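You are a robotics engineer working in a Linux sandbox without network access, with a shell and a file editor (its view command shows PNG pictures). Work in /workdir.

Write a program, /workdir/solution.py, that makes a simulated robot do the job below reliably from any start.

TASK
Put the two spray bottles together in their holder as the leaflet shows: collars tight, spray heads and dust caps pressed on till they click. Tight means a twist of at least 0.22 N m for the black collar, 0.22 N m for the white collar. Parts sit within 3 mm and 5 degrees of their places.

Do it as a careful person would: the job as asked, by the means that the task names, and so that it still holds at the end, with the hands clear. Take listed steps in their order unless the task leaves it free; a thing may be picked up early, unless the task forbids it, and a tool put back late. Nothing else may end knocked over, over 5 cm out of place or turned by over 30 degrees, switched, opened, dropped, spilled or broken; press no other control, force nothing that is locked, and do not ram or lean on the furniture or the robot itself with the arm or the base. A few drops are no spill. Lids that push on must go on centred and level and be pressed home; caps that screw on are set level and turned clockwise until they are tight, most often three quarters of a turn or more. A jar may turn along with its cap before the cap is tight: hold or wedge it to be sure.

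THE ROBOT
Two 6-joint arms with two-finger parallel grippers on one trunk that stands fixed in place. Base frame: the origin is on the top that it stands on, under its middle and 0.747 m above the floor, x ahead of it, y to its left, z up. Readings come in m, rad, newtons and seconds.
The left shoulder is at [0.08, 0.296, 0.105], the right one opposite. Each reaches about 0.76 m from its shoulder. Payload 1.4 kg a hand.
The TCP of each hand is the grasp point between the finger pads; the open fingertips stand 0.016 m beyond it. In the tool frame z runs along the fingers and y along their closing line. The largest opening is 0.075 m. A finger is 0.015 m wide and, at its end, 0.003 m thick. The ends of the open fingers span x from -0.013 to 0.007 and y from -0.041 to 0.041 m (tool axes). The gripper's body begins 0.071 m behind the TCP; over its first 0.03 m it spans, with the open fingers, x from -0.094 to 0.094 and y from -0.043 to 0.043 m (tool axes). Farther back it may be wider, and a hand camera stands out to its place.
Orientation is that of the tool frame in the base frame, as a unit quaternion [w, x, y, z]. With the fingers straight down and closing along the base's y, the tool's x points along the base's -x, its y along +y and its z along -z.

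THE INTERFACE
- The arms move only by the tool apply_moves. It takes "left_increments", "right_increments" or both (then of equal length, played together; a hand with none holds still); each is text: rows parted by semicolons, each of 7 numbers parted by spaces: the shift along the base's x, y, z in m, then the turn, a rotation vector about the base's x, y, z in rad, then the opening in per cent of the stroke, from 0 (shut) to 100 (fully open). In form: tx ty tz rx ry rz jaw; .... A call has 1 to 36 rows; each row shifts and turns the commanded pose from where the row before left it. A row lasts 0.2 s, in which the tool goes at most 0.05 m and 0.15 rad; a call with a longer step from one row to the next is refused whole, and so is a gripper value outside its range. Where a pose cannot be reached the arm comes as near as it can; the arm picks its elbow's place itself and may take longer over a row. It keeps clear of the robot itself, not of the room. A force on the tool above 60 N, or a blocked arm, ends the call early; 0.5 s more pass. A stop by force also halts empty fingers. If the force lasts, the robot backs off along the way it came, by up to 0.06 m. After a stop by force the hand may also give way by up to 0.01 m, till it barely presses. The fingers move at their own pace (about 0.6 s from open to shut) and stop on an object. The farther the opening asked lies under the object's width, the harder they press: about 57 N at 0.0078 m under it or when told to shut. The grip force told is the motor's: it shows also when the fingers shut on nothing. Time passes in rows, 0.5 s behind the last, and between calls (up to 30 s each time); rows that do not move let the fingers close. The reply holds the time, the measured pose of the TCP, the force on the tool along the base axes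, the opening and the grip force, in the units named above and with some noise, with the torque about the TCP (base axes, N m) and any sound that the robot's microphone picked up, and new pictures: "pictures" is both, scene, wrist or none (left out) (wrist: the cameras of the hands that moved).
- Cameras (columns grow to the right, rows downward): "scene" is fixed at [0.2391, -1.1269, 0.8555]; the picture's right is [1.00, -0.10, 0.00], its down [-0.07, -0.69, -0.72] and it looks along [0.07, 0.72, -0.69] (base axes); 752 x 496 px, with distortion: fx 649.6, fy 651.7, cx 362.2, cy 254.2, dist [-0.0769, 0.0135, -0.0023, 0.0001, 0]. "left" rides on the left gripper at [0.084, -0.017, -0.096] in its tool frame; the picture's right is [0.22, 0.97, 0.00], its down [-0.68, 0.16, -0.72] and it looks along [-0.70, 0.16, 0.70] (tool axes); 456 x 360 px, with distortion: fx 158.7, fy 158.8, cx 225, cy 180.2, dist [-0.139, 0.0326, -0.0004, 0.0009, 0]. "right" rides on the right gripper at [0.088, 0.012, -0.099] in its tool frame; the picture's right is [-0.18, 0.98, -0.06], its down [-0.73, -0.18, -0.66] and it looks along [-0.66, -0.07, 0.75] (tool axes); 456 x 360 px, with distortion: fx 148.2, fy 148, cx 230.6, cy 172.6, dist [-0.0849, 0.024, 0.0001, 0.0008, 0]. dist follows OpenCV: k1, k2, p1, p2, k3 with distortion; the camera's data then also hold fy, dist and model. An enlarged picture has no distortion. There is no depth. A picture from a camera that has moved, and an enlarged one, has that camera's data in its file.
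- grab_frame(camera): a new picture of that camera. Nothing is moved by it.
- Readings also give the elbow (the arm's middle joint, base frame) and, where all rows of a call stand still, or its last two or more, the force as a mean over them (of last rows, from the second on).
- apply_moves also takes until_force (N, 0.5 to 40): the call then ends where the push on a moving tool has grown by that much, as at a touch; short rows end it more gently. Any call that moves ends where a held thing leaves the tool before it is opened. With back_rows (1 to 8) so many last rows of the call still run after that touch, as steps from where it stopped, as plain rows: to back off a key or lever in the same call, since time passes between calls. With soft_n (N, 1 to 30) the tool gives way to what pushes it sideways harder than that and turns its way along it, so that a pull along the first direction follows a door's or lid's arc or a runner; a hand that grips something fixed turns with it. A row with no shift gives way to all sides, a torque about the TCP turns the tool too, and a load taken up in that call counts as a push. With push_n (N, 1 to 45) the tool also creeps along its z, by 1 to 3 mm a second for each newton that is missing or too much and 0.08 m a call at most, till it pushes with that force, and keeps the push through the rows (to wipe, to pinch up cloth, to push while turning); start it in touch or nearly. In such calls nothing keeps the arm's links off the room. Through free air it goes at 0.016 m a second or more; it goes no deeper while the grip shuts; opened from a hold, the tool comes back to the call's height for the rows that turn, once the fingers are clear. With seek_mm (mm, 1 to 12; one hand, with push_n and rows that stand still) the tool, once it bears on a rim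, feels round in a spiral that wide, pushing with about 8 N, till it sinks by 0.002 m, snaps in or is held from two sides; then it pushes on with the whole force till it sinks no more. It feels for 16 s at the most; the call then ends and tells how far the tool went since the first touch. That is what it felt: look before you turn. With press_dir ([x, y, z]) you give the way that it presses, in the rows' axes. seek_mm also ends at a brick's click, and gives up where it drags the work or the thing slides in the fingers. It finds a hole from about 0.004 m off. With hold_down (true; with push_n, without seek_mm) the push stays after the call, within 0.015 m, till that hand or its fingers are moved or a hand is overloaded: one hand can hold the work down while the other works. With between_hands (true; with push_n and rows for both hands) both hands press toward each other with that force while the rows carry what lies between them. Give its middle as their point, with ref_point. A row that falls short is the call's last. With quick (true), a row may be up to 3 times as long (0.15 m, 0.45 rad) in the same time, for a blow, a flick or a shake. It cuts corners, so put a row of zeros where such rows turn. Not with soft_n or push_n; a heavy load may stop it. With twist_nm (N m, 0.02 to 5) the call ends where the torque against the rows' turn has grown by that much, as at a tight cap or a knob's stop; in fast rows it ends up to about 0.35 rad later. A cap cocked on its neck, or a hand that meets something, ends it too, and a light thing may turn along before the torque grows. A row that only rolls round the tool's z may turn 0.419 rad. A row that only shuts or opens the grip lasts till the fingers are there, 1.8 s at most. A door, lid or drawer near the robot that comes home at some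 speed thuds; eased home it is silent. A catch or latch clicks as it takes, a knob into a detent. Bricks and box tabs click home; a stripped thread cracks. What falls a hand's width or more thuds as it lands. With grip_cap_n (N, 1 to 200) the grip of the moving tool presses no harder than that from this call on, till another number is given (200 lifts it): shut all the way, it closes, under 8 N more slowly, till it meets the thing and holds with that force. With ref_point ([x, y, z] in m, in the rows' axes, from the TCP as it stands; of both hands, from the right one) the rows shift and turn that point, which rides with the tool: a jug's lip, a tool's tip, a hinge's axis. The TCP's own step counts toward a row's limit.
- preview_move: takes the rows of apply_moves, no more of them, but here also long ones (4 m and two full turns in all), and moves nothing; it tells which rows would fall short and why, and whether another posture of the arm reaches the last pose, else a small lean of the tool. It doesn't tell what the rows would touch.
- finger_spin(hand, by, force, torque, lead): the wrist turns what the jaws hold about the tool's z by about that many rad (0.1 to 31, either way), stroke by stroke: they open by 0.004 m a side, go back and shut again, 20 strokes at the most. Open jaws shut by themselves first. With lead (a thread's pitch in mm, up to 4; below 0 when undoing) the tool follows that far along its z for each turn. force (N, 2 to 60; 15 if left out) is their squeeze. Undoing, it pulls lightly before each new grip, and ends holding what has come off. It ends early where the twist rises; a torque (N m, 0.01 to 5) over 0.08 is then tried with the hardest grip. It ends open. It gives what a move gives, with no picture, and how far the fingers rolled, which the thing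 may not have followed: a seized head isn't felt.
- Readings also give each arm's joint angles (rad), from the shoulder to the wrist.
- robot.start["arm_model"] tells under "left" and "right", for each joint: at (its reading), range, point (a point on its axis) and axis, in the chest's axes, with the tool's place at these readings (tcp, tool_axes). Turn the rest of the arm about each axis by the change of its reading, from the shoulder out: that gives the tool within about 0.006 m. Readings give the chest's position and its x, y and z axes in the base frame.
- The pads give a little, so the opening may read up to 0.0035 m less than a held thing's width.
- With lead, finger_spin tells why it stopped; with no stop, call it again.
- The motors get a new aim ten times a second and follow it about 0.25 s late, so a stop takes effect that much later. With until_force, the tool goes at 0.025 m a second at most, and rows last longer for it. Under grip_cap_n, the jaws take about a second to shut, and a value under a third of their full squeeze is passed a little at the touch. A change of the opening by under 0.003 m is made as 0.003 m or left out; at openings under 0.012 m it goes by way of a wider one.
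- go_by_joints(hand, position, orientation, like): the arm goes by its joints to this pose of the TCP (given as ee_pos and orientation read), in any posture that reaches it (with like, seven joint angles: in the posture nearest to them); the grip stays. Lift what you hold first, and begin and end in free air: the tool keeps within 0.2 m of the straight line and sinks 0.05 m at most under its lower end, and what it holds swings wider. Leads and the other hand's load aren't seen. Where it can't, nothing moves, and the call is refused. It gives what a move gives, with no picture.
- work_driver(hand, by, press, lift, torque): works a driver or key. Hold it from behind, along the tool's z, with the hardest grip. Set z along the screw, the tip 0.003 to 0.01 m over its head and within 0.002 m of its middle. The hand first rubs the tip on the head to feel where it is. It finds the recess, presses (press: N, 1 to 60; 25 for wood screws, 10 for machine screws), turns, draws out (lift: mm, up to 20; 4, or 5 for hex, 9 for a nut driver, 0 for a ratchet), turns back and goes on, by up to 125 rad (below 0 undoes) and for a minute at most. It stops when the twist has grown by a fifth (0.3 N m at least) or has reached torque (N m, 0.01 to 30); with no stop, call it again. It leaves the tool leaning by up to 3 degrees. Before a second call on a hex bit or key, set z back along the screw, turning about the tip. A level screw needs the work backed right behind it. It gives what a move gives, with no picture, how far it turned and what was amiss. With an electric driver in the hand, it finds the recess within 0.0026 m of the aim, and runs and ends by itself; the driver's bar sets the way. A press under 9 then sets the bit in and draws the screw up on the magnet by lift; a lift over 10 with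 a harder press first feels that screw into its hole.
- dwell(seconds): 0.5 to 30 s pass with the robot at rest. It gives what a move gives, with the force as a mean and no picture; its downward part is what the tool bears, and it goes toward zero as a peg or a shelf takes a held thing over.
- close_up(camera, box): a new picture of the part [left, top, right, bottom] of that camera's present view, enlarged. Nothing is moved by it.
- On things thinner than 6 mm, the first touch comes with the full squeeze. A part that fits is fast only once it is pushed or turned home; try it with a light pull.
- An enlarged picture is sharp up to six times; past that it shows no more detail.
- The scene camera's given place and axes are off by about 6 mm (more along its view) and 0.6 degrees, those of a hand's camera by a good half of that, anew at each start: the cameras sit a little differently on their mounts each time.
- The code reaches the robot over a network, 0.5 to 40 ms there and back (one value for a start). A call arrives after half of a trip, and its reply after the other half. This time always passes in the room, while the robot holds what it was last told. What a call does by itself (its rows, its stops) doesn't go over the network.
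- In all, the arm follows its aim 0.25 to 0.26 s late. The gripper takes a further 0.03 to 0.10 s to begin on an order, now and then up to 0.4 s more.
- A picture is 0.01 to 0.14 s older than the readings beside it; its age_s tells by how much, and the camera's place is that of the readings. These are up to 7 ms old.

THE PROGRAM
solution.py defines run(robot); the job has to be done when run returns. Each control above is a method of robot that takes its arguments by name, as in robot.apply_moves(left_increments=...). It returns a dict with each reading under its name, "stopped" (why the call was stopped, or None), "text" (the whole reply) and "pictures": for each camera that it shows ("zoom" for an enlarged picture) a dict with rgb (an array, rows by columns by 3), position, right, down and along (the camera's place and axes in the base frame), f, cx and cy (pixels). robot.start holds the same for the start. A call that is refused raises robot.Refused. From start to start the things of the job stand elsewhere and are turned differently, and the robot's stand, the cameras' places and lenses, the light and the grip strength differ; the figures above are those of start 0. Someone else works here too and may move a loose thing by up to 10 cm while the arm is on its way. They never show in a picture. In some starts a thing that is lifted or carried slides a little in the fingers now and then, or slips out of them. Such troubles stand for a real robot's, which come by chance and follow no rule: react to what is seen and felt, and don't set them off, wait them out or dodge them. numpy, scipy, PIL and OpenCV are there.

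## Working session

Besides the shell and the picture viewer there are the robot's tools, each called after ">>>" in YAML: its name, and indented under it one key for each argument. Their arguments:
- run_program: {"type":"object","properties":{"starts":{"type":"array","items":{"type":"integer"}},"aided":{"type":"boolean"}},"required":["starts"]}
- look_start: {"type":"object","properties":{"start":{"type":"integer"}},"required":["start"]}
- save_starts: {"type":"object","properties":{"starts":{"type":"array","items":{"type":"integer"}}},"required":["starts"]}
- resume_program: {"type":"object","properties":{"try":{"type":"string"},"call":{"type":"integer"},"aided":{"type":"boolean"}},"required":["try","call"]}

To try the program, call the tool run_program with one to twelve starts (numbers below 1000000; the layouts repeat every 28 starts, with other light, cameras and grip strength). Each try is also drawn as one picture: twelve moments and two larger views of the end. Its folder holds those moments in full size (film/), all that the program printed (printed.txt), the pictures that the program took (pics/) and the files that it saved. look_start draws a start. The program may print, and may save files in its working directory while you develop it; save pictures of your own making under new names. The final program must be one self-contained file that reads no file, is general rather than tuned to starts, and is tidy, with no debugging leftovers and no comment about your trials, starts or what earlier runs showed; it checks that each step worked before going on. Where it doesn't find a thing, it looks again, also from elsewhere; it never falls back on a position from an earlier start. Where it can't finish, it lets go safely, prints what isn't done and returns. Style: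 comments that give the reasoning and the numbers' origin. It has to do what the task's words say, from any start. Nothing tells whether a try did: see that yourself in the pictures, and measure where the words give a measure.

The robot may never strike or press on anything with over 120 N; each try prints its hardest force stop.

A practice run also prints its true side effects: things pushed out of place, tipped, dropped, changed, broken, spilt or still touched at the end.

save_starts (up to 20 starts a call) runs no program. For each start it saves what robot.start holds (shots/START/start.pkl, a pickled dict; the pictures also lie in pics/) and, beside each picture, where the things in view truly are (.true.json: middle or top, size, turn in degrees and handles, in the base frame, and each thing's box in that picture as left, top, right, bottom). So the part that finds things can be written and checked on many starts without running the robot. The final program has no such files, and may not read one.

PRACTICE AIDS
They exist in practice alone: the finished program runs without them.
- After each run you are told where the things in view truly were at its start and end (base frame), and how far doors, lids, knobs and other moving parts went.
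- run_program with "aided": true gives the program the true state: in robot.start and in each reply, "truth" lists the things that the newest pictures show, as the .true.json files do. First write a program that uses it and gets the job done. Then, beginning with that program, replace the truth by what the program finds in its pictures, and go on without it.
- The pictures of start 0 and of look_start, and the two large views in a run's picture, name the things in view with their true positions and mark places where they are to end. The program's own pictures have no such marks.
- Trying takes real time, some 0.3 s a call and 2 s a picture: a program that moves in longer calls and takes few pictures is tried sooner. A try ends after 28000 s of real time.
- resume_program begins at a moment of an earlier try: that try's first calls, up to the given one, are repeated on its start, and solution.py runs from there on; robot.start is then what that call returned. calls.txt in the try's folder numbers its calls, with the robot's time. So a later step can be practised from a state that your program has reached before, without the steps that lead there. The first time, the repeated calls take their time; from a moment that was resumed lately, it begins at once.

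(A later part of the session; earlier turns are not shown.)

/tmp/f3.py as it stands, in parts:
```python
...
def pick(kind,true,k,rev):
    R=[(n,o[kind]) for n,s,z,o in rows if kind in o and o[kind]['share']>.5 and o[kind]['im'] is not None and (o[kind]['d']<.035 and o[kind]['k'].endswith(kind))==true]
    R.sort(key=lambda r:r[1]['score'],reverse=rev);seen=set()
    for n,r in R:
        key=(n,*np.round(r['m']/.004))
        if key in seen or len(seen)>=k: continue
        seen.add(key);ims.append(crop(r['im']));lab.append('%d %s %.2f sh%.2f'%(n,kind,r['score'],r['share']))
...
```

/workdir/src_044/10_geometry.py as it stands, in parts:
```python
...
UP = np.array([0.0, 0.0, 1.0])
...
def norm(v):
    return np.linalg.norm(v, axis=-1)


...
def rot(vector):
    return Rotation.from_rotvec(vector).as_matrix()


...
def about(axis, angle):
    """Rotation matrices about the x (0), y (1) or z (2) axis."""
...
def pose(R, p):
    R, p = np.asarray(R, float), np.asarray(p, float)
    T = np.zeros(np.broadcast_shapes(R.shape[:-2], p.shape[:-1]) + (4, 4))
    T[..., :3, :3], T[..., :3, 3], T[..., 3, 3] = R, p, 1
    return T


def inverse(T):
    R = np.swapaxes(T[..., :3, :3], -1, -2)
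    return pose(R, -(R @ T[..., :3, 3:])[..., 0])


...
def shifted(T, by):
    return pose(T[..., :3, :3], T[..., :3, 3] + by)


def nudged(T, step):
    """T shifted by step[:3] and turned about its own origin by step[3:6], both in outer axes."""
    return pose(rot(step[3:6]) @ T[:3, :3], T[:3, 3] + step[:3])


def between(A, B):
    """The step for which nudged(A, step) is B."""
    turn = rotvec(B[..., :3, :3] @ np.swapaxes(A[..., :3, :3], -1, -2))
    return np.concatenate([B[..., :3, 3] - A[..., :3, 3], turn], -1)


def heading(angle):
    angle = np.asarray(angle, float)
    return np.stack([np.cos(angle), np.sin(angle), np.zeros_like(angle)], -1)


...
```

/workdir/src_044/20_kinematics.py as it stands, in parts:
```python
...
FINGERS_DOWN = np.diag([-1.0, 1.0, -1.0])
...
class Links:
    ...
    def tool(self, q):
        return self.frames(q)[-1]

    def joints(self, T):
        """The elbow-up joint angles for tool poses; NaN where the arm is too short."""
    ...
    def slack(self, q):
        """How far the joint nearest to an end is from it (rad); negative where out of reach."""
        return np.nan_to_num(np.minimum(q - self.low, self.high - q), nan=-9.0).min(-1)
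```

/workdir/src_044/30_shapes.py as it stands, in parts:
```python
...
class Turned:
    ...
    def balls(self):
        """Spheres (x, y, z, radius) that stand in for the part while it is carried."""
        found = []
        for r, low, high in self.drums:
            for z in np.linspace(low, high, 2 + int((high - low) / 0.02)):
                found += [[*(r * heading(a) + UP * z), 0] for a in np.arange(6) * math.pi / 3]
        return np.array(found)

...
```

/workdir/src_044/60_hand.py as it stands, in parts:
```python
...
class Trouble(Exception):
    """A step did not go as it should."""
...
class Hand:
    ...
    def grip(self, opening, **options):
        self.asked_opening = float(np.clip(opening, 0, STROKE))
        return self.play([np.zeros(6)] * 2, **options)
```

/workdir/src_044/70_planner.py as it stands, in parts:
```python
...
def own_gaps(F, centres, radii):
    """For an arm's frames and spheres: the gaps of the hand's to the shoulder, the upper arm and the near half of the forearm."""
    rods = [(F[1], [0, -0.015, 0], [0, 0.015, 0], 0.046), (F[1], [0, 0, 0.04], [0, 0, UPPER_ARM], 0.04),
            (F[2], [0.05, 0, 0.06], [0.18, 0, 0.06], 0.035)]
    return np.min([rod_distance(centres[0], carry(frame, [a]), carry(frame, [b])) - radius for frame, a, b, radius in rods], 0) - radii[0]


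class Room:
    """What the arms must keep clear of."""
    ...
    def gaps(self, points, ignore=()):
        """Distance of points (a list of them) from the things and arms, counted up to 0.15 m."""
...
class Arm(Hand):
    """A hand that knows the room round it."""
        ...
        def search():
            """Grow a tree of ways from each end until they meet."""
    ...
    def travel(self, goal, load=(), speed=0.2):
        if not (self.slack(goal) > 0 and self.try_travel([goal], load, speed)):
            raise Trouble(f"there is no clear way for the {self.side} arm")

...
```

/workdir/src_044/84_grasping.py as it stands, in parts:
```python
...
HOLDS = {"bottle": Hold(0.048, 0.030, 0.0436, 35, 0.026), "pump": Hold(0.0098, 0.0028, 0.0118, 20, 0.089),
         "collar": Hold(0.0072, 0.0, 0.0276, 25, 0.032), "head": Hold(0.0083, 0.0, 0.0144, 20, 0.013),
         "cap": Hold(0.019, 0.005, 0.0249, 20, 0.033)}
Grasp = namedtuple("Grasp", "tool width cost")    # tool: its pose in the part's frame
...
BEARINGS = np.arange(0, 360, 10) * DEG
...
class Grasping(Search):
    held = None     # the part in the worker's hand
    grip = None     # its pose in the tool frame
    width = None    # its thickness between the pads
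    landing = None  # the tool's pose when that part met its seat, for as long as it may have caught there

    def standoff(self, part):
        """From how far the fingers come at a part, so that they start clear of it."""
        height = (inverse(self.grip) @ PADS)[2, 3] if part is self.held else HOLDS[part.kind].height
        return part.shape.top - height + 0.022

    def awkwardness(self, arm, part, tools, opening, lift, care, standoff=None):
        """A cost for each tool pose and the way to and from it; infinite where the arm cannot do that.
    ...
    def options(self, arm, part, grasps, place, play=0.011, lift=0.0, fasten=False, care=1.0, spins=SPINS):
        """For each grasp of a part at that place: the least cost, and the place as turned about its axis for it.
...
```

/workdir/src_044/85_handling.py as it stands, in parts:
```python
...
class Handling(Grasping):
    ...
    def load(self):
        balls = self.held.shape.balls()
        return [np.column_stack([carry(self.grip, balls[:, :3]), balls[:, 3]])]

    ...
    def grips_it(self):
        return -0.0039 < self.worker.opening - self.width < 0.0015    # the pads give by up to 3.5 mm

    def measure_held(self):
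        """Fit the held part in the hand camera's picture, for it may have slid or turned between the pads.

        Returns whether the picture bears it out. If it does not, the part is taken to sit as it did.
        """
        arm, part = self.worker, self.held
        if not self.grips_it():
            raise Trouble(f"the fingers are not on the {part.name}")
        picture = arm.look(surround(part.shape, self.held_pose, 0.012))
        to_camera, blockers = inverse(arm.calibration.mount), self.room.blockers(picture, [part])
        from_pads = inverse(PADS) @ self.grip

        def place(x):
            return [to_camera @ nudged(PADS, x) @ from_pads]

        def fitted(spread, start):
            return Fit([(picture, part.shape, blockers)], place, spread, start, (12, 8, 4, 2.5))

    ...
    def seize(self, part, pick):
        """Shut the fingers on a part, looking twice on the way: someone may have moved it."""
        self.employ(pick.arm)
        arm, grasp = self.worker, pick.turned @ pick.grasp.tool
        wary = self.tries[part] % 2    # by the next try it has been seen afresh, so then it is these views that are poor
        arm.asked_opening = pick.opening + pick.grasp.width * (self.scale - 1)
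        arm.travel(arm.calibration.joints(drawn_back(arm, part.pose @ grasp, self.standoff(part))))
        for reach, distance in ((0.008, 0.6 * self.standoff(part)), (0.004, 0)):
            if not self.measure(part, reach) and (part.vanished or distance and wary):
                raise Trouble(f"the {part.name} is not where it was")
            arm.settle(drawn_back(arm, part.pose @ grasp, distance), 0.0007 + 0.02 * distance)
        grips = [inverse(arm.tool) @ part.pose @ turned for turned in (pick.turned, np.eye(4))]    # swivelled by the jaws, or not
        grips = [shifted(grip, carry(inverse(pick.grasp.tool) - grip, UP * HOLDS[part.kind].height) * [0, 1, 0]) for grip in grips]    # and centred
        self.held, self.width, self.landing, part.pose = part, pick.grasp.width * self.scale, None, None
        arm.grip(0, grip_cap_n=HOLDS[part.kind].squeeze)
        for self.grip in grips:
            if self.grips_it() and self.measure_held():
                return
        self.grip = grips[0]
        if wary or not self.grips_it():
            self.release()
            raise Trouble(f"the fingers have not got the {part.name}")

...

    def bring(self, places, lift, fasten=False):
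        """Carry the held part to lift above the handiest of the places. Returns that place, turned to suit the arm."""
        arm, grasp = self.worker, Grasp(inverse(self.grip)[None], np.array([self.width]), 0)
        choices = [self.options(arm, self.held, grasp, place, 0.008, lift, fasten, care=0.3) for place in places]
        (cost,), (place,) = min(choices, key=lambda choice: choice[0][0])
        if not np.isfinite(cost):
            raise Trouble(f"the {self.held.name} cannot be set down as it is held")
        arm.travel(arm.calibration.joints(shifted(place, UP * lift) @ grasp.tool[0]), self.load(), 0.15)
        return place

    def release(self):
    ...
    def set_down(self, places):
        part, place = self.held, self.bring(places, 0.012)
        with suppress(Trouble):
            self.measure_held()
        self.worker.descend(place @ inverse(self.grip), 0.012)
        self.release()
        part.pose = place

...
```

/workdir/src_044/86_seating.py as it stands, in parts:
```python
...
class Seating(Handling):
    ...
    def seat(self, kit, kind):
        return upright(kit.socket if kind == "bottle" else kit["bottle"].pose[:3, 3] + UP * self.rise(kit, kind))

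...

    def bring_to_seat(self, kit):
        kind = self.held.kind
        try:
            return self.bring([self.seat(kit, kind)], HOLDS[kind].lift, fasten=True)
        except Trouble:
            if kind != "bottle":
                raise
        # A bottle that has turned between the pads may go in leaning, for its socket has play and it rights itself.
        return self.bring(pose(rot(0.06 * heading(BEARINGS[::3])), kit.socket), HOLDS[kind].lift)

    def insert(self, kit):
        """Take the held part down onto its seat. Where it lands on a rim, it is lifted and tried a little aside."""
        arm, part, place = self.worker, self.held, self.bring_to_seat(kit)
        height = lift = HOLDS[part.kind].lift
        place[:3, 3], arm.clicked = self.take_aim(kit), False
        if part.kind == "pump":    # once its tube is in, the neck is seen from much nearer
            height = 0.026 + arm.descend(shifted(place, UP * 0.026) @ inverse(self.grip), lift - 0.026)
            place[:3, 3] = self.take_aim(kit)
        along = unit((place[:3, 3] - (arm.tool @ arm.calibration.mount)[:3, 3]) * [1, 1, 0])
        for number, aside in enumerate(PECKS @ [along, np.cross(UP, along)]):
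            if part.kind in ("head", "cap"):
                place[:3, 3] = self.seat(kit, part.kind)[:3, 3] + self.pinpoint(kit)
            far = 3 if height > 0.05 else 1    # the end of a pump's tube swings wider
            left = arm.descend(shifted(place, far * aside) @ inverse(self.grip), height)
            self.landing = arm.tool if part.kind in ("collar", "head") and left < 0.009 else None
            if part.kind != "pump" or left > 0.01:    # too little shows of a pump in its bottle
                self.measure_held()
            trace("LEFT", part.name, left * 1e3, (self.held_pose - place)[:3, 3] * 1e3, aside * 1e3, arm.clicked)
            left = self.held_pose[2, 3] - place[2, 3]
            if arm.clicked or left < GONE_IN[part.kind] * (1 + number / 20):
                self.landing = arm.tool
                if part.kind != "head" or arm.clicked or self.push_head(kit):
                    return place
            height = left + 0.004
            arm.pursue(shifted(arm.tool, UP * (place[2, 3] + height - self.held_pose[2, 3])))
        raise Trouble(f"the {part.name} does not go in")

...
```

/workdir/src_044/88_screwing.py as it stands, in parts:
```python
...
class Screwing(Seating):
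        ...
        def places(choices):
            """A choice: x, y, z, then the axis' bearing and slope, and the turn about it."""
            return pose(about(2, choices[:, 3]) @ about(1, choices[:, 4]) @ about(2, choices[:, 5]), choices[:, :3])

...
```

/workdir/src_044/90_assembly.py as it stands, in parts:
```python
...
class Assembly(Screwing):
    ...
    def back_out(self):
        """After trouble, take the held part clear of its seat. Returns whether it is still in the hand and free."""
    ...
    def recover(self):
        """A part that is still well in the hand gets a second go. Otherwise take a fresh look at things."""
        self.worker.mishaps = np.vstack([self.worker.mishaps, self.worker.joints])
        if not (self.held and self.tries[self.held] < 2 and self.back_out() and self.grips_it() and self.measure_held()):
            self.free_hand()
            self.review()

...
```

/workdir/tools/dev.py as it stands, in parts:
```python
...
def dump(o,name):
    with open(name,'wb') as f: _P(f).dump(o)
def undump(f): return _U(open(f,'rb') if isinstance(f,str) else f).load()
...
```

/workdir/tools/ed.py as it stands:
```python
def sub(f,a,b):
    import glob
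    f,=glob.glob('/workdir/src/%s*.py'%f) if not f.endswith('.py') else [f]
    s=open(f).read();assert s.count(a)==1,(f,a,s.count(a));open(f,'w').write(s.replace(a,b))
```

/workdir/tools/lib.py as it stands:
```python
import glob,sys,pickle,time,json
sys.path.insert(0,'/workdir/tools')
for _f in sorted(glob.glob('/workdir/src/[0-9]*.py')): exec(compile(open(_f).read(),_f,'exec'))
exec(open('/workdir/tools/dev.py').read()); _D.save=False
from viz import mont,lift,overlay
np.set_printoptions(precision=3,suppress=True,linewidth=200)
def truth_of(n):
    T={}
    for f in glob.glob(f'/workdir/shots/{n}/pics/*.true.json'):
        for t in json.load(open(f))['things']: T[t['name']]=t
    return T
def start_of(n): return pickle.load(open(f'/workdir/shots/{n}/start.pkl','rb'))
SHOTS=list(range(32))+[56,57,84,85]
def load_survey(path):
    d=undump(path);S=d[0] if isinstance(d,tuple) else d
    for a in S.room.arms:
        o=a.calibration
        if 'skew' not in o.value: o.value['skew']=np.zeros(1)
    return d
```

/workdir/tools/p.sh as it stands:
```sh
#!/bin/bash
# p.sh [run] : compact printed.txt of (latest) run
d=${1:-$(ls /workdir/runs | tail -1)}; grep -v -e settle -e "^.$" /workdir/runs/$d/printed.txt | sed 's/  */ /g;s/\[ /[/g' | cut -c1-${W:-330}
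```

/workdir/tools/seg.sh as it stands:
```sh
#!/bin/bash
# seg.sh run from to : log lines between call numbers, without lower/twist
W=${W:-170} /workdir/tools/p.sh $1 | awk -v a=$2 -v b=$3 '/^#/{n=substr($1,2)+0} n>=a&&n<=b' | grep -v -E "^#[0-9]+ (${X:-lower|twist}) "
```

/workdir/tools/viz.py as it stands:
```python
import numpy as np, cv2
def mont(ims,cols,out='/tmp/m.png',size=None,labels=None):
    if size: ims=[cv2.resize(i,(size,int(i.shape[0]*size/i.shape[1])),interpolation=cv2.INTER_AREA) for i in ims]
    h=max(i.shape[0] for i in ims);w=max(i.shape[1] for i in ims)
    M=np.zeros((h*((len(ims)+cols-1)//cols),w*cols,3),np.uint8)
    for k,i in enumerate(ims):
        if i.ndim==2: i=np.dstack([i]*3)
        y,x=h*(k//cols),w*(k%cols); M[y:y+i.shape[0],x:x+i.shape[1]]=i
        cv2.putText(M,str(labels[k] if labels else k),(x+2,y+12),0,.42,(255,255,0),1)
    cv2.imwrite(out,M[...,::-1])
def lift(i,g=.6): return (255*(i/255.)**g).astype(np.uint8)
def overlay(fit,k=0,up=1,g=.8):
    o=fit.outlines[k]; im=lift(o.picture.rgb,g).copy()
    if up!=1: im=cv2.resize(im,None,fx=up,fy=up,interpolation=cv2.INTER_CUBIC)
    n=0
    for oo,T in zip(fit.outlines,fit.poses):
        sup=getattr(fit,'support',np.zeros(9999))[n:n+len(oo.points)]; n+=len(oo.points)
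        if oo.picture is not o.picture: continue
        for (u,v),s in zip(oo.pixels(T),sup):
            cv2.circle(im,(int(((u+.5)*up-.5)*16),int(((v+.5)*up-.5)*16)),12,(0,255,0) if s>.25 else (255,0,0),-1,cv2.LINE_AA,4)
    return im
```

```bash
cd /workdir && X="zzz" tools/seg.sh 044_start309 486 516 | cut -c1-230; echo; X="zzz" tools/seg.sh 044_start346 786 804 | grep "^#" | cut -c1-250; echo;  X="zzz" tools/seg.sh 044_start332 1252 1262 | cut -c1-230; echo; X="zzz" tools/seg.sh 044_start332 972 980 | cut -c1-230
```

```text
#486 see amber bottle [f89 s0.58 sh0.82] [0.8 0.43 -0.1 -1.03] [177.79 262.33 8.05]
CHECKPOINT collar1_486 486 real 865
#488 see white collar [f90 s0.72 sh1.00] [-0.2 0.01 0.69 -1.01] [f91 s0.47 sh1.00] [-0.19 0.03 -4.62 2.34] [32.18 156.19 -1.03]
#488 lead 0.292
#488 plan white collar left goal 1 tilt 10 w 0.028 costs [0.29 0.36 0.24 0. ] play 0.012
#490 see white collar [f92 s0.65 sh1.00] [-0.22 0.41 0.29 -1.58] [31.96 156.61 -0.74]
#494 see white collar [f93 s0.63 sh1.00] [0.31 0.13 0.31 -1.4 ] [32.27 156.73 -0.43]
#495 >> apply_moves left hand out of reach, approached as far as the arm can: row 2 (row 2: the arm would meet the robot's body; short by 0.005 m and 0.0 rad)
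#495 renew
white collar: the arm was stopped (a row fell short)
#496 TROUBLE TRUE [0.035, 0.159, 0.008] z[-0.002, 0.018] yaw -87 tilt 0 
#498 see amber bottle [f94 s0.33 sh0.68] [0.01 0.5 -0.5 -1.11] [177. 262.39 7.65]
#499 see blue bottle [f95 s0.39 sh0.56] [0.39 0.22 -0.45 0.92] [164.3 196.75 7.7 ]
#500 see white pump [f96 s0.67 sh0.51] [-1.38 0.69 0.59 -0.29] [162.92 197.44 100.33]
CHECKPOINT collar1_500 500 real 880
#502 see white collar [f97 s0.65 sh1.00] [0.9 0.5 0.43 -0.89] [f98 s0.43 sh1.00] [0.83 0.44 -5.04 2.31] [33.17 157.23 -0. ]
#502 lead 0.273
#502 plan white collar left goal 1 tilt 10 w 0.028 costs [0.28 0.36 0.24 0. ] play 0.012
#504 see white collar [f99 s0.59 sh1.00] [-1.31 -0.96 -0.39 -0.61] [31.86 156.27 -0.39]
#507 see white collar [f100 s0.54 sh1.00] [-0.18 0.18 -0.21 -0.94] [31.68 156.46 -0.6 ]
#508 >> apply_moves left hand out of reach, approached as far as the arm can: row 2 (row 2: the arm would meet the robot's body; short by 0.007 m and 0.0 rad)
#508 renew
white collar: the arm was stopped (a row fell short)
#509 TROUBLE TRUE [0.035, 0.159, 0.008] z[-0.002, 0.018] yaw -87 tilt 0 
#512 see amber bottle [f101 s0.50 sh0.83] [1.3 0.36 -0.51 -0.29] [178.29 262.25 7.65]
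#513 see blue bottle [f102 s0.45 sh0.54] [0.52 1.1 -0.07 -0.08] [164.43 197.63 8.08]
#514 see white pump [f103 s0.74 sh0.58] [0.7 -0.26 -0.2 -0.99] [165.13 197.37 99.92]
CHECKPOINT collar1_514 514 real 900
#516 see white collar [f104 s0.59 sh1.00] [1.18 0.99 0.25 -1.17] [f105 s0.44 sh1.00] [1.14 0.96 -5.22 2.14] [32.86 157.45 -0.35]
#516 lead 0.205
#516 plan white collar left goal 1 tilt 10 w 0.028 costs [0.37 0.36 0.24 0. ] play 0.012

#789 see grey cap [f158 s0.74 sh1.00] [-3.75 0.31 -1.01 -11.35] [f159 s0.39 sh1.00] [-3.25 1.23 -0.78 -12.96] [209.11 -117.17 11.64]
#791 see grey cap [f160 s0.77 sh1.00] [0.14 0.4 0.34 -0.52] [f161 s0.57 sh1.00] [0.48 1.12 -0.11 1.43] [209.26 -116.77 11.98]
#791 lead 0.553
#791 plan grey cap right goal 6 tilt -40 w 0.025 costs [0.5 0.28 0.95 1.27] play 0.012
#792 >> apply_moves right hand out of reach, approached as far as the arm can: row 16 (row 16: the arm would meet the robot's body; short by 0.019 m and 0.07 rad)
#792 renew
#793 TROUBLE TRUE [0.206, -0.128, 0.006] z[-0.01, 0.021] yaw 157 tilt 90 
#794 >> apply_moves right hand out of reach, approached as far as the arm can: row 1 (row 1: the arm would meet the robot's body; short by 0.003 m and 0.017 rad)
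#794 renew
#795 suppressed the arm was stopped on its way (a row fell short) 
#797 see grey cap [f162 s0.75 sh1.00] [-0.06 -0.38 -0.58 -1.43] [f163 s0.51 sh1.00] [0.54 1.05 -0.62 -1.9 ] [209.23 -117.16 11.4 ]
#799 see grey cap [f164 s0.72 sh1.00] [-0.38 0.18 0.83 2.31] [f165 s0.54 sh1.00] [-0.14 0.34 -0.13 9.54] [208.81 -116.97 12.23]
#799 lead 0.422
#799 plan grey cap right goal 3 tilt -40 w 0.025 costs [1.03 0.26 0.95 1.31] play 0.012
#800 >> apply_moves right hand out of reach, approached as far as the arm can: row 16 (row 16: the arm would meet the robot's body; short by 0.027 m and 0.105 rad)
#800 renew
#801 suppressed it found no way there; nothing moved 
#801 TROUBLE TRUE [0.206, -0.128, 0.006] z[-0.01, 0.021] yaw 157 tilt 90 
#802 >> apply_moves right hand out of reach, approached as far as the arm can: row 1 (row 1: the arm would meet the robot's body; short by 0.004 m and 0.017 rad)
#802 renew
#803 suppressed it found no way there; nothing moved 
#803 suppressed the arm was stopped on its way (a row fell short) 

#1254 see grey cap [f202 s0.76 sh1.00] [0.03 -0.56 1.85 -4.21] [f203 s0.45 sh1.00] [-1.12 -0.92 1.71 -3.62] [22.32 -86.17 12.26]
#1256 see grey cap [f204 s0.65 sh1.00] [0.29 0.32 0.12 -1.27] [f205 s0.49 sh1.00] [0.35 1.05 -1.67 -10.53] [22.61 -85.83 12.39]
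#1256 lead 0.475
#1256 plan grey cap left goal 1 tilt 60 w 0.025 costs [0.42 0.08 0.52 0. ] play 0.012
#1258 >> apply_moves left hand out of reach, approached as far as the arm can: row 20 (row 20: the arm would meet the robot's body; short by 0.006 m and 0.017 rad)
#1258 renew
grey cap: the arm was stopped on its way (a row fell short)
#1259 TROUBLE TRUE [0.044, -0.082, 0.004] z[-0.009, 0.017] yaw 18 tilt 90 
#1261 see amber bottle [f206 s0.59 sh0.67] [-1.2 -1.2 0.82 -0.35] [134.64 -178.64 8.98]
#1262 see blue bottle [f207 s0.63 sh0.68] [-0.94 0.53 1.49 -0.82] [125.89 -243.07 9.65]
CHECKPOINT cap0_1262 1262 real 2235

#979 see amber bottle [f155 s0.46 sh0.81] [0.74 0.54 -1.27 0.93] [136.58 -176.9 6.89]
#980 see blue bottle [f156 s0.62 sh0.27] [-1.82 -0.18 0.4 -0.17] [125.02 -243.78 8.56]
CHECKPOINT collar1_980 980 real 1628
```

```bash
cd /workdir && X="zzz" tools/seg.sh 044_start334 812 872 | cut -c1-200
```

```text
#816 see white head [f140 s0.55 sh1.00] [-0.04 0.1 -0.84 0.24] [625.98 -571.89 0.32]
#824 held white head [f141 s0.68 sh0.44] [-1.96 0.08 0.43 -1.36 97.83 1.33] w 13.600
white head: the white head cannot be set down as it is held
#825 TROUBLE TRUE [0.618, -0.569, 0.019] z[0.011, 0.026] yaw 64 tilt 1 
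#827 held white head [f142 s0.68 sh0.43] [1.58 -0.06 -1.87 -1.17 -1.32 1.59] w 13.600
CHECKPOINT head1_827 827 real 1551
#829 held white head [f143 s0.74 sh0.50] [-0.06 0.07 -0.49 1.06 -86.81 -1.17] w 13.600
#830 see blue bottle [f144 s0.30 sh0.81] [4.41 2.45 -1.08 0.34] [366.37 -311.7 8.06]
#831 pinpoint [f145 s0.44 sh1.00] [-0.38 -0.3 -0.9 ]
#836 lower 10.400 [-1.69 0.34 -2.04 1.44 -0.47 4.41] [0.3 1.4 -0.9]
#837 lower 8.320 [-0.93 -0.6 -2.05 -2.36 -3.78 -1.1 ] [-0.8 -0.6 0.3]
#838 lower 6.656 [0.04 -0.92 -1.32 -3.92 -7.13 0.25] [0.2 1.1 -0.3]
#839 lower 5.156 [-0. -0.65 -1.62 -2.43 -5.71 -1.36] [0.8 -0.1 0.1]
#840 lower 3.656 [-0.34 -0.55 -2.85 2.27 9.41 -1.5 ] [-0.5 0. 0.8]
#841 lower 2.156 [-0.6 0.13 -4.27 1.5 9.24 -1.74] [0.3 0.7 0.1]
#842 lower 0.656 [-1.59 0.23 -5.87 0.66 13.67 -3.61] [-0.1 0.3 1.9]
#843 lower -0.844 [-1.55 0.31 -7.27 0.67 13.62 -1.72] [-0.2 0.7 3. ]
#844 held white head [f146 s0.62 sh0.51] [-0.11 0.01 0.03 0.54 -3.23 -0.54] w 13.600
#844 LEFT white head 6.424 [1.84 -0.22 6.58] [0. 0. 0.] False
#846 press 6.000 [-1.25 -0.9 -0.82 -3.33 8.28 -8.1 ] [0. -1.2 6.4]
#847 press 9.000 [-1.18 -1.03 -1.13 -7.37 3.88 -2.62] [0.1 -0.1 8.3]
#848 press 12.000 [-1.86 -1.08 -1.83 -7.53 6.58 -4.26] [0.4 0.8 11.6]
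#849 press 15.000 [-2.33 -1.67 -2.52 -6.59 11.6 -5.44] [-1.2 1. 14.8]
#850 press 18.000 [-3.06 -1.61 -4.19 -5.34 18.81 -6.01] [-0.6 0.7 15.2]
#851 press 21.000 [-3.38 -1.18 -6.29 -5.91 23.42 -5.27] [-1.2 0.7 17.9]
#852 press 24.000 [-4.72 -1.26 -8.48 -4.37 33.46 -10.71] [-1.1 0.3 20.4]
#853 press 27.000 [-5.06 -1.36 -8.77 -4.64 34.07 -8.73] [-0.7 1. 23.4]
#854 press 30.000 [-5.27 -1.24 -9.26 -3.56 36.46 -8.67] [-0.8 0.7 25. ]
#855 press 33.000 [-5.76 -1.5 -9.67 -5.21 37.81 -10.77] [0.2 1.8 28.7]
#856 press 36.000 [-5.89 -1.55 -10.16 -5.07 40.64 -10.56] [-0.3 1. 30.8]
#857 press 39.000 [-5.91 -2.25 -11.08 -10.04 43.56 -13.2 ] [-0.8 3.2 33.1]
#858 >> apply_moves stops so far: 1, the hardest at 72 N | stopped in row 2 (right hand): the force on the tool passed its limit at 72 N (the readings are from after the 
#858 renew
#859 >> go_by_joints stops so far: 1, the hardest at 72 N
#859 suppressed the arm was stopped on its way (stopped in row 2 (right hand): the force on the tool passed its limit at 72 N (the readings are from after the stop); the 
#860 >> apply_moves stops so far: 1, the hardest at 72 N
#861 held white head [f147 s0.35 sh0.51] [0.31 -0.22 0.14 -0.17 1.71 0.24] w 12.900
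#862 >> apply_moves stops so far: 1, the hardest at 72 N
#863 >> apply_moves stops so far: 1, the hardest at 72 N
#864 >> apply_moves stops so far: 1, the hardest at 72 N
#865 see blue bottle [f148 s0.19 sh0.79] [3.68 0.77 3.6 -0.74] [f149 s0.25 sh0.86] [1.66 -0.45 6.85 1.33] [370.06 -310.94 11.66]
#865 caught True
#866 >> apply_moves stops so far: 1, the hardest at 72 N
#867 >> apply_moves stops so far: 1, the hardest at 72 N
#868 >> apply_moves stops so far: 1, the hardest at 72 N
#869 >> apply_moves stops so far: 1, the hardest at 72 N
#870 >> apply_moves stops so far: 1, the hardest at 72 N
#871 >> apply_moves stops so far: 1, the hardest at 72 N
#871 plan white head right goal 1 tilt 10 w 0.014 costs [0.04 0.05 0.09 0. ] play 0.012
#872 >> apply_moves stops so far: 1, the hardest at 72 N
```

```bash
cd /workdir && cat > /tmp/s1.py <<'EOF'
import glob,re
rows=[]
for d in sorted(sum([glob.glob('/workdir/runs/%s_*'%r) for r in ('037','038','039','041','042','044')],[])):
    L=[re.sub(' +',' ',l.strip()) for l in open(d+'/printed.txt')]
    for i,l in enumerate(L):
        if ' LEFT ' in l and ' head ' in l:
            tilt=[re.search(r'(right|left) goal \d+ tilt (-?\d+)',x) for x in L[max(0,i-80):i] if ' plan ' in x]
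            pin=[x for x in L[max(0,i-25):i] if 'pinpoint' in x]
            out='';last=''
            for x in L[i+1:i+40]:
                if 'heard' in x: out='CLICK' if 'snap' in x else 'thud';break
                if ' press ' in x: last=x.split()[2]
                elif 'caught' in x: out=x.split()[-1];break
                elif 'LEFT' in x or 'CHECK' in x: out='-';break
            w=l.split()
            rows.append((float(w[4]),d[-12:],tilt[-1].group(2) if tilt else '?',l[l.index('['):l.index(']')+1],w[-1],last,out,pin[-1].split('pinpoint')[1] if pin else ''))
for r in sorted(rows): print(*r)
EOF
python /tmp/s1.py | cut -c1-130 | awk 'NR%2==0 || $0 !~ /CLICK/' | head -90
```

```text
-0.522 041_start234 10 [ 0.76 -0.2 -0.44] True  -  [f141 s0.42 sh0.97] [-0.66 -0.3 -0.27]
-0.507 037_start172 15 [ 0.77 -0.01 -0.5 ] True  - 
-0.199 039_start242 15 [ 1.42 -0.08 -0.13] True  -  [f139 s0.47 sh1.00] [-0.69 -0.58 -0.33]
-0.008 041_start248 25 [0.7 0.54 0.06] True  -  [f176 s0.45 sh1.00] [-0.37 -0.01 -0.24]
0.086 039_start248 25 [0.59 0.57 0.18] True  -  [f257 s0.44 sh1.00] [-0.37 0.15 -0.25]
0.184 041_start234 15 [0.56 0. 0.23] True  -  [f132 s0.42 sh1.00] [-0.62 -0.32 -0.04]
0.292 042_start324 5 [-0.03 0.43 0.38] True  -  [f130 s0.57 sh1.00] [-1.2 -0.33 0.08]
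0.37 044_start346 10 [ 0.25 -0.42 0.4 ] True  -  [f139 s0.58 sh0.94] [-0.38 0.12 0.4 ]
0.484 041_start248 10 [0.27 0.47 0.53] True  -  [f167 s0.48 sh1.00] [-0.21 -0.37 0.12]
0.492 044_start337 5 [ 0.44 -0.28 0.56] True  -  [f179 s0.49 sh0.96] [-0.63 0.62 0.48]
0.548 044_start334 5 [ 0.93 -0.19 0.68] True  -  [f131 s0.51 sh0.92] [-1.21 -0.5 0.03]
0.557 037_start175 5 [0.15 0.08 0.56] True  - 
2.049 037_start172 15 [0.34 0.14 2.02] False 6 CLICK 
2.386 041_start225 20 [ 1.67 -2.06 2.48] False 12 CLICK  [f150 s0.41 sh1.00] [-0.14 0.02 0.04]
2.615 042_start332 25 [1.99 0.92 2.7 ] False 9 True  [f166 s0.39 sh1.00] [-0.29 0.13 -0.29]
3.317 037_start175 ? [-1.71 -0.44 3.4 ] False  CLICK 
3.66 038_start208 10 [0.88 0.04 3.76] False 9 CLICK  [f143 s0.42 sh1.00 su0.9] [-0.67 0.63 0.08]
3.888 039_start238 10 [0.7 0.05 3.9 ] False  CLICK  [f133 s0.49 sh0.94] [-0.42 -0.67 0.4 ]
3.959 037_start175 ? [-1.29 0.21 4.03] False 24.000 False 
3.964 037_start179 10 [ 0.36 -0.08 3.92] False 9 CLICK 
4.0 037_start175 ? [1.27 1.75 4.1 ] False 24.000 False 
4.011 037_start175 ? [1.37 0.51 4.11] False 24.000 False 
4.076 042_start324 15 [1.19 0.08 4.09] False 9 CLICK  [f139 s0.53 sh1.00] [-1.06 0.56 -0.41]
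4.107 042_start309 15 [ 1.84 -0.35 4.17] False 30 CLICK  [f123 s0.47 sh0.98] [-0.27 -0.17 0.03]
4.157 037_start175 ? [0.62 0.86 4.26] False 24.000 False 
4.219 044_start360 10 [0.16 0.38 4.23] False 36 CLICK  [f173 s0.42 sh0.93] [-0.32 -0.38 0.05]
4.34 038_start208 10 [0.27 0.29 4.45] False 15 CLICK  [f134 s0.53 sh0.91 su1.0] [-0.65 -0.69 0.21]
4.374 037_start175 ? [0.65 3.5 4.48] False 24.000 False 
4.554 044_start337 15 [ 0.69 -0.15 4.51] False 9 CLICK  [f188 s0.42 sh1.00] [-0.2 0.33 0.31]
4.768 042_start248 40 [ 0.83 -0.71 4.89] False 6.000 CLICK  [f201 s0.42 sh1.00] [ 0.41 0.45 -0.61]
4.958 044_start308 25 [ 1.31 -0.65 5.04] False 24 CLICK  [f138 s0.46 sh1.00] [-0.27 0.71 -0.28]
5.045 039_start238 25 [2.11 0.83 5.02] False 6.000 CLICK  [f142 s0.53 sh0.94] [-0.46 -0.42 -0.24]
5.23 041_start225 25 [ 1.33 -0.28 5.32] False 12 CLICK  [f141 s0.45 sh1.00] [-0.35 0.35 -0.16]
5.29 044_start313 5 [-0.31 0.18 5.42] False 21 CLICK  [f144 s0.46 sh0.91] [-0.25 -0.02 -0.02]
5.322 038_start214 15 [ 0.83 -0.39 5.36] False 18 CLICK  [f146 s0.49 sh1.00 su0.7] [-0.56 -0.34 -0.09]
5.367 044_start313 20 [ 1. -0.39 5.4 ] False 12 CLICK  [f129 s0.48 sh1.00] [-0.49 0.06 -0.16]
5.603 044_start332 15 [0.73 0.8 5.61] False 18 CLICK  [f191 s0.44 sh0.94] [-0.25 -0.8 -0.22]
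5.658 042_start318 10 [0.22 0.6 5.6 ] False 42 CLICK  [f146 s0.46 sh0.99] [-0.23 -0.02 -0.08]
5.685 037_start175 45 [0.55 0.65 5.79] False 24.000 False 
5.694 038_start221 10 [-0.04 0.21 5.62] False 39 CLICK  [f153 s0.46 sh0.94 su1.0] [-0.89 -0.07 -0.42]
5.812 037_start175 ? [0.92 0.43 5.94] False 24.000 False 
5.82 037_start175 45 [-0.75 1.24 5.92] False 24.000 False 
5.851 037_start181 10 [ 0.78 -0.27 5.73] False 24 CLICK 
5.89 037_start175 ? [-1.64 2.57 5.95] False 24.000 False 
5.893 037_start180 10 [0.17 0.45 5.92] False 36 CLICK 
5.953 041_start271 10 [0.63 0.05 5.97] False 33 CLICK  [f133 s0.44 sh1.00] [-0.72 -0.33 0.08]
5.958 037_start175 ? [ 1.94 -0.2 6. ] False 24.000 False 
5.967 042_start309 15 [ 0.79 -0.14 5.96] False 39 CLICK  [f132 s0.40 sh0.92] [-0.25 0.18 -0.09]
5.981 037_start175 ? [1.7 0.43 6.05] False 24.000 False 
5.995 039_start250 45 [-0.14 -0.33 6.56] False 9.000 CLICK  [f147 s0.55 sh1.00] [-0.6 -0.3 -0.45]
6.022 037_start175 ? [-1.31 1.67 6.11] False 24.000 False 
6.067 037_start185 15 [1.36 0.94 6.16] False 27 CLICK 
6.084 037_start177 5 [ 0.1 -0.36 5.92] False 15 CLICK 
6.137 042_start229 10 [ 0.28 -0.25 6.26] False 42 CLICK  [f152 s0.46 sh0.93] [-0.37 0.04 0.08]
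6.159 037_start175 ? [2.35 3.44 6.26] False 24.000 False 
6.161 037_start175 ? [-0.99 0.82 6.26] False 24.000 False 
6.248 037_start174 ? [ 0.54 -1.15 6.31] False 15.000 False 
6.396 037_start174 ? [0.76 1.16 6.45] False 15.000 False 
6.407 037_start174 70 [ 0.6 -0.26 6.49] False 15.000 False 
6.424 044_start334 45 [ 1.84 -0.22 6.58] False 39.000 True  [f145 s0.44 sh1.00] [-0.38 -0.3 -0.9 ]
6.428 037_start175 ? [-2.27 -1.85 6.51] False 24.000 False 
6.434 038_start218 -65 [ 0.82 -0.12 6.76] False 24.000 False  [f158 s0.54 sh0.41 su0.8] [-0.76 0.14 -0.23]
6.437 042_start315 0 [-0.87 -0.01 6.52] False 45 CLICK  [f129 s0.44 sh0.82] [-0.35 0.43 0.41]
6.484 038_start217 10 [1.22 0.67 6.42] False 21 CLICK  [f139 s0.41 sh0.77 su0.4] [-0.34 -0.17 -0.03]
6.497 037_start175 45 [0.54 0.5 6.54] False 24.000 False 
6.509 037_start174 ? [-0.46 -1.13 6.54] False 15.000 False 
6.532 038_start202 10 [0.22 0.29 6.55] False 36 CLICK  [f145 s0.38 sh0.93 su0.3] [-0.24 -0.16 0.04]
6.555 038_start218 -65 [0.36 0.49 6.86] False 24.000 True  [f163 s0.13 sh0.51 su1.5] [1.33 0.57 0.29]
6.564 038_start219 10 [ 0.09 -0.12 6.63] False 27 CLICK  [f127 s0.53 sh0.90 su0.5] [-0.48 0.04 0.19]
6.619 044_start308 5 [ 0.36 -0.15 6.61] False 36 CLICK  [f129 s0.51 sh0.91] [-0.49 0.09 0.51]
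6.631 037_start174 90 [0.39 0.97 6.58] False 27.000 True 
6.667 037_start174 ? [0.85 0.55 6.71] False 15.000 False 
6.672 037_start174 ? [2.1 1.14 6.78] False 15.000 False 
6.674 037_start174 ? [ 1.63 -0.43 6.76] False 15.000 False 
6.728 037_start174 ? [-1.67 0.12 6.79] False 15.000 False 
6.776 037_start174 ? [ 2.03 -1.86 6.91] False 15.000 False 
6.795 037_start174 ? [1.31 0.55 6.94] False 15.000 False 
6.807 037_start174 70 [ 0.17 -0.14 6.88] False 15.000 False 
6.835 044_start360 10 [ 0.08 -0.16 6.84] False 39 CLICK  [f158 s0.50 sh1.00] [-1.25 -0.51 -0.18]
6.879 041_start282 15 [0.57 0.46 6.89] False 33 CLICK  [f145 s0.50 sh0.89] [-0.84 -0.7 -0.37]
7.093 037_start180 -20 [ 2.93 -0.21 7.2 ] False 36.000 True 
7.178 037_start174 40 [ 3.32 -0.13 7.3 ] False 27.000 False 
7.203 037_start174 40 [ 0.75 -0.75 7.33] False 27.000 False 
7.415 041_start229 25 [ 2.2 -0.6 7.47] False 30 True  [f127 s0.44 sh1.00] [-0.71 -0.37 -0.12]
7.425 038_start218 30 [0.63 0.84 7.43] False 30.000 True  [f124 s0.52 sh1.00 su1.3] [-1.19 0.48 -0.39]
7.43 037_start174 40 [0.93 0.12 7.5 ] False 27.000 False 
7.467 037_start174 ? [ 3.26 -0.98 7.56] False 27.000 False 
7.469 037_start174 ? [ 3.13 -2.1 7.6 ] False 27.000 False 
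7.487 037_start174 ? [0.73 0.85 7.57] False 27.000 False 
7.535 037_start174 ? [ 0.79 -1.7 7.67] False 27.000 True 
```

```bash
cd /workdir && cat > /tmp/e5.py <<'EOF'
exec(open('/workdir/tools/ed.py').read())
sub('85', '''    def bring(self, places, lift, fasten=False):
        """Carry the held part to lift above the handiest of the places. Returns that place, turned to suit the arm."""
        arm, grasp = self.worker, Grasp(inverse(self.grip)[None], np.array([self.width]), 0)
        choices = [self.options(arm, self.held, grasp, place, 0.008, lift, fasten, care=0.3) for place in places]
        (cost,), (place,) = min(choices, key=lambda choice: choice[0][0])
        if not np.isfinite(cost):
            raise Trouble(f"the {self.held.name} cannot be set down as it is held")
        arm.travel(arm.calibration.joints(shifted(place, UP * lift) @ grasp.tool[0]), self.load(), 0.15)
        return place
''', '''    def bring(self, places, lift, lean, fasten=False):
        """Carry the held part to lift above the handiest of the places. Returns that place, turned to suit the arm.

        lean: how far from straight it may be let go (rad), if it has turned between the pads so that it must.
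        """
        arm, grasp = self.worker, Grasp(inverse(self.grip)[None], np.array([self.width]), 0)
        askew = [nudged(places[0], lean * np.append(UP * self.held.shape.radius, axis)) for axis in heading(BEARINGS[::3])]
        for candidates in (places, askew):
            choices = [self.options(arm, self.held, grasp, place, 0.008, lift, fasten, care=0.3) for place in candidates]
            (cost,), (place,) = min(choices, key=lambda choice: choice[0][0])
            if np.isfinite(cost):
                arm.travel(arm.calibration.joints(shifted(place, UP * lift) @ grasp.tool[0]), self.load(), 0.15)
                return place
        raise Trouble(f"the {self.held.name} cannot be set down as it is held")
''')
sub('85', "self.bring(places, 0.012)", "self.bring(places, 0.012, 0.15)")
sub('85', '''        arm.grip(0, grip_cap_n=HOLDS[part.kind].squeeze)
''', '''        self.staging = pick.goal is not None
        arm.grip(0, grip_cap_n=HOLDS[part.kind].squeeze)
''')
sub('84', '''    landing = None  # the''', '''    staging = None  # whether it is only to be set down elsewhere
    landing = None  # the''')
sub('86', '''    def bring_to_seat(self, kit):
        kind = self.held.kind
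        try:
            return self.bring([self.seat(kit, kind)], HOLDS[kind].lift, fasten=True)
        except Trouble:
            if kind != "bottle":
                raise
        # A bottle that has turned between the pads may go in leaning, for its socket has play and it rights itself.
        return self.bring(pose(rot(0.06 * heading(BEARINGS[::3])), kit.socket), HOLDS[kind].lift)

''', '')
sub('86', '''        arm, part, place = self.worker, self.held, self.bring_to_seat(kit)
        height = lift = HOLDS[part.kind].lift
''', '''        arm, part = self.worker, self.held
        height = lift = HOLDS[part.kind].lift
        # A bottle may go in leaning, for its socket has play and it rights itself.
        place = self.bring([self.seat(kit, part.kind)], lift, 0.06 * (part.kind == "bottle"), fasten=True)
''')
sub('90', '''        if not (self.held and self.tries[self.held] < 2 and self.back_out() and self.grips_it() and self.measure_held()):
''', '''        second_go = self.held and not self.staging and self.tries[self.held] < 2
        if not (second_go and self.back_out() and self.grips_it() and self.measure_held()):
''')
EOF
python /tmp/e5.py && grep -n "class Blocks" -A32 src/30_shapes.py | head -60 && cat > exp/oracle.py <<'EOF'
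@guarded
def run(robot):
    room=Room();arms=[Arm(robot,s,room) for s in('left','right')];R=np.random.default_rng(int(abs(robot.start['right_ee_pos'][0])*1e4));out=[]
    for arm in arms:
        def gap(q,op):
            F,c,r=arm.balls(q,op);p=np.concatenate(c,-2)
            g=room.gaps(p.reshape(-1,3),arms).reshape(p.shape[:-1])-np.concatenate(r)
            return np.minimum(g[...,:len(r[0])+len(r[1])+len(r[2])].min(-1),own_gaps(F,c,r).min(-1)+.012),(p[...,2]-np.concatenate(r)).min(-1)
        n=0
        while n<130:
            op=R.choice([.0,.026,.038,.055]);N=3000
            turns=about(2,R.uniform(-3.2,3.2,N))@about(1,R.uniform(-1.3,.9,N))@about(0,R.normal(0,.1,N))@FINGERS_DOWN
            mid=arm.links.foot if R.uniform()<.7 else np.zeros(3)
            P=mid+heading(R.uniform(-2.2,2.2,N))*R.uniform(.05,.28,(N,1))+UP*(.008+R.choice([0,1,0],(N,1))*R.uniform(0,.15,(N,1)))
            q=arm.links.joints(pose(turns,P));q=q[arm.slack(q)>.03];g,z=gap(q,op);q=q[(g<-.004)&(g>-.012)&(z>-.02)]
            for b in q[:4]:
                A=b+R.normal(0,.13,(300,6));A=A[arm.slack(A)>.03];A=A[gap(A,op)[0]>.04]
                if not len(A): continue
                a=A[norm(A-b).argmin()];way=np.linspace(arm.q,a,9)
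                if gap(way,op)[0].min()<.035: continue
                way=np.vstack([way,np.linspace(a,b,28)[1:]]);T=arm.links.tool(way);arm.asked_opening=op
                try: t=robot.preview_move(**arm.rows(between(T[:-1],T[1:])))['text']
                except robot.Refused as e: t='REF '+str(e)
                out.append((arm.side,op,way,t));n+=1
                if n<4: print(op,t[:700])
    dump((room,out),'oracle.pkl')
EOF
python tools/build.py exp/oracle.py
```

```text
142:class Blocks:
143-    """Boxes (length, width, from z, to z, edge radius) on one axis, and circles (x, y, z, radius), in mm."""
144-
145-    def __init__(self, scale, boxes, circles, spacing):
146-        self.boxes, self.spacing = np.array(boxes) * MM * scale, spacing * MM
147-        pieces = [box_corners((-l / 2, l / 2), (-w / 2, w / 2), (low, high)) for l, w, low, high, _ in self.boxes]
148-        self.hulls, self.corners = [hull(p) for p in pieces], np.vstack(pieces)
149-        self.cores = [moved_hull(h, np.eye(4), -0.1 * MM - box[4]) for h, box in zip(self.hulls, self.boxes)]
150-        self.top = self.corners[:, 2].max()
151-        self.middle = UP * self.top / 2
152-        self.sharp, self.rounded = [circle(c[:3], c[3], self.spacing / 2) for c in np.array(circles) * MM * scale], []
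153-        for corners, rounding in zip(pieces, self.boxes[:, 4]):
154-            outward = np.sign(corners - corners.mean(0))
155-            core = corners - rounding * outward
156-            for i, j in [(i, i + bit) for bit in (1, 2, 4) for i in range(8) if not i & bit]:
157-                if rounding:
158-                    self.rounded.append((*stretch(core[i], core[j], self.spacing), outward[i] + outward[j], rounding))
159-                elif outward[j, 2] > 0 or corners[i, 2] == 0:    # wood standing on wood shows no line
160-                    self.sharp.append(stretch(core[i], core[j], self.spacing))
161-
162-    def distance(self, points):
163-        return np.min([box_distance(points, *box[:4]) for box in self.boxes], 0)
164-
165-    def edges(self, eye):
166-        found = list(self.sharp)
167-        for points, tangents, outward, rounding in self.rounded:
168-            # A rounded edge shows only where the ray grazes it.
169-            normals = unit(np.cross(tangents, eye - points))
170-            normals *= np.sign(normals @ outward)[:, None]
171-            grazed = (normals * outward > -1e-9).all(1)
172-            found.append(((points + rounding * normals)[grazed], tangents[grazed]))
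173-        points, tangents = (np.vstack(column) for column in zip(*found))
174-        seen = ~hidden(points, eye, self.cores)
```

>>> run_program:
  starts: [309,346]
  aided: true

```text
start 309: the program ran to its end; ended at 22 s after 262 calls; force stops 0; side effects: none; picture: runs/045_start309/film.png
truly, at the start (base frame, m): amber glass bottle middle [0.241, 0.37, 0.044], turned 172.0 degrees; blue glass bottle middle [0.147, 0.423, 0.044], turned 106.0 degrees; white spray pump middle [0.131, 0.004, 0.059], turned -110.0 degrees; black collar middle [0.291, -0.036, 0.008], turned -143.0 degrees; black spray head middle [0.273, 0.2, 0.005], turned -92.0 degrees; grey dust cap middle [0.215, -0.179, 0.01], turned 152.0 degrees; white collar middle [0.035, 0.159, 0.008], turned -87.0 degrees; white spray head middle [0.269, 0.487, 0.005], turned 41.0 degrees; clear dust cap middle [0.247, 0.098, 0.01], turned 96.0 degrees; leaflet middle [0.426, 0.21, 0.127], turned -94.0 degrees; pump rack middle [0.139, 0.032, 0.043], turned -106.0 degrees
truly, at the end (base frame, m): amber glass bottle middle [0.241, 0.37, 0.044], turned 172.0 degrees; blue glass bottle middle [0.147, 0.423, 0.044], turned 106.0 degrees; white spray pump middle [0.131, 0.004, 0.059], turned -110.0 degrees; black collar middle [0.291, -0.036, 0.008], turned -143.0 degrees; black spray head middle [0.273, 0.2, 0.005], turned -92.0 degrees; grey dust cap middle [0.215, -0.179, 0.01], turned 152.0 degrees; white collar middle [0.035, 0.159, 0.008], turned -87.0 degrees; white spray head middle [0.269, 0.487, 0.005], turned 41.0 degrees; clear dust cap middle [0.247, 0.098, 0.01], turned 96.0 degrees; leaflet middle [0.426, 0.21, 0.127], turned -94.0 degrees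; pump rack middle [0.139, 0.032, 0.043], turned -106.0 degrees

start 346: the program ran to its end; ended at 26 s after 261 calls; force stops 0; side effects: none; picture: runs/045_start346/film.png
truly, at the start (base frame, m): amber glass bottle middle [0.38, -0.198, 0.039], turned 140.0 degrees; black spray pump middle [0.42, -0.384, 0.055], turned -83.0 degrees; blue glass bottle middle [0.154, -0.165, 0.039], turned 38.0 degrees; white spray pump middle [0.442, -0.438, 0.055], turned 127.0 degrees; black collar middle [0.55, -0.558, 0.004], turned -119.0 degrees; black spray head middle [0.101, -0.406, 0.001], turned -122.0 degrees; grey dust cap middle [0.261, -0.48, 0.006], turned -120.0 degrees; white collar middle [0.39, -0.316, 0.004], turned -16.0 degrees; white spray head middle [0.187, -0.407, 0.001], turned 135.0 degrees; clear dust cap middle [0.299, -0.26, 0.006], turned 88.0 degrees; pump rack middle [0.431, -0.411, 0.038], turned -68.0 degrees; leaflet middle [0.505, -0.094, 0.127], turned -62.0 degrees
truly, at the end (base frame, m): amber glass bottle middle [0.38, -0.198, 0.039], turned 140.0 degrees; black spray pump middle [0.42, -0.384, 0.055], turned -83.0 degrees; blue glass bottle middle [0.154, -0.165, 0.039], turned 38.0 degrees; white spray pump middle [0.442, -0.438, 0.055], turned 127.0 degrees; black collar middle [0.55, -0.558, 0.004], turned -119.0 degrees; black spray head middle [0.101, -0.406, 0.001], turned -122.0 degrees; grey dust cap middle [0.261, -0.48, 0.006], turned -120.0 degrees; white collar middle [0.39, -0.316, 0.004], turned -16.0 degrees; white spray head middle [0.187, -0.407, 0.001], turned 135.0 degrees; clear dust cap middle [0.299, -0.26, 0.006], turned 88.0 degrees; pump rack middle [0.431, -0.411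, 0.038], turned -68.0 degrees; leaflet middle [0.505, -0.094, 0.127], turned -62.0 degrees
```

```bash
cd /workdir && head -c 1500 runs/045_start309/printed.txt; cat > /tmp/o1.py <<'EOF'
exec(open('/workdir/tools/lib.py').read())
from collections import Counter
data=[];C=Counter()
for r in ('309','346'):
    room,out=undump(f'runs/045_start{r}/oracle.pkl')
    for side,op,way,t in out:
        m=re.search(r'\(row (\d+): ([^;]*)',t)
        C[m.group(2) if m else t[:40]]+=1
print(C)
EOF
python /tmp/o1.py
```

```text
0.0 left hand would fall short: row 27, 28, 29, 30, 31, 32, 33, 34, 35 (row 27: the arm would meet the robot's body; short by 0.004 m and 0.017 rad; no clear posture reaches the last pose from here; it does with the tool turned by [0.07, 0.244, -0.087] rad about the base axes)
0.0 left hand would fall short: row 29, 30, 31, 32, 33, 34, 35 (row 29: the arm would meet the robot's body; short by 0.008 m and 0.017 rad; no clear posture reaches the last pose from here)
0.026 left hand would fall short: row 11, 12, 13, 14, 15, 16, 17, 18, 19, 20, 21, 22, 23, 24, 25, 26, 27, 28, 29, 30, 31, 32, 33, 34, 35 (row 11: the arm would meet the robot's body; short by 0.005 m and 0.017 rad; no clear posture reaches the last pose from here)
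0.0 right hand would fall short: row 20, 21, 22, 23, 24, 25, 26, 27, 28, 29, 30, 31, 32, 33, 34, 35 (row 20: the arm would meet the robot's body; short by 0.003 m and 0.017 rad; no clear posture reaches the last pose from here; it does with the tool turned by [-0.157, 0.14, -0.175] rad about the base axes)
0.0 right hand would fall short: row 15, 16, 17, 18, 19, 20, 21, 22, 23, 24, 25, 26, 27, 28, 29, 30, 31, 32, 33, 34, 35 (row 15: the arm would meet the robot's body; short by 0.003 m and 0.017 rad; no clear posture reaches the last pose from here)
0.0 right hand would fall short: row 23, 24, 25, 26, 27, 28, 29, 30, 31, 32, 33, 34, 35 (row 23: the arm would meet the robot's body; short by 0.003 m and 0.017 rad; no clear posture reaches the last pose from Counter({"the arm would meet the robot's body": 426, 'every row is in reach': 87, 'the arm would meet the other arm': 10})
```

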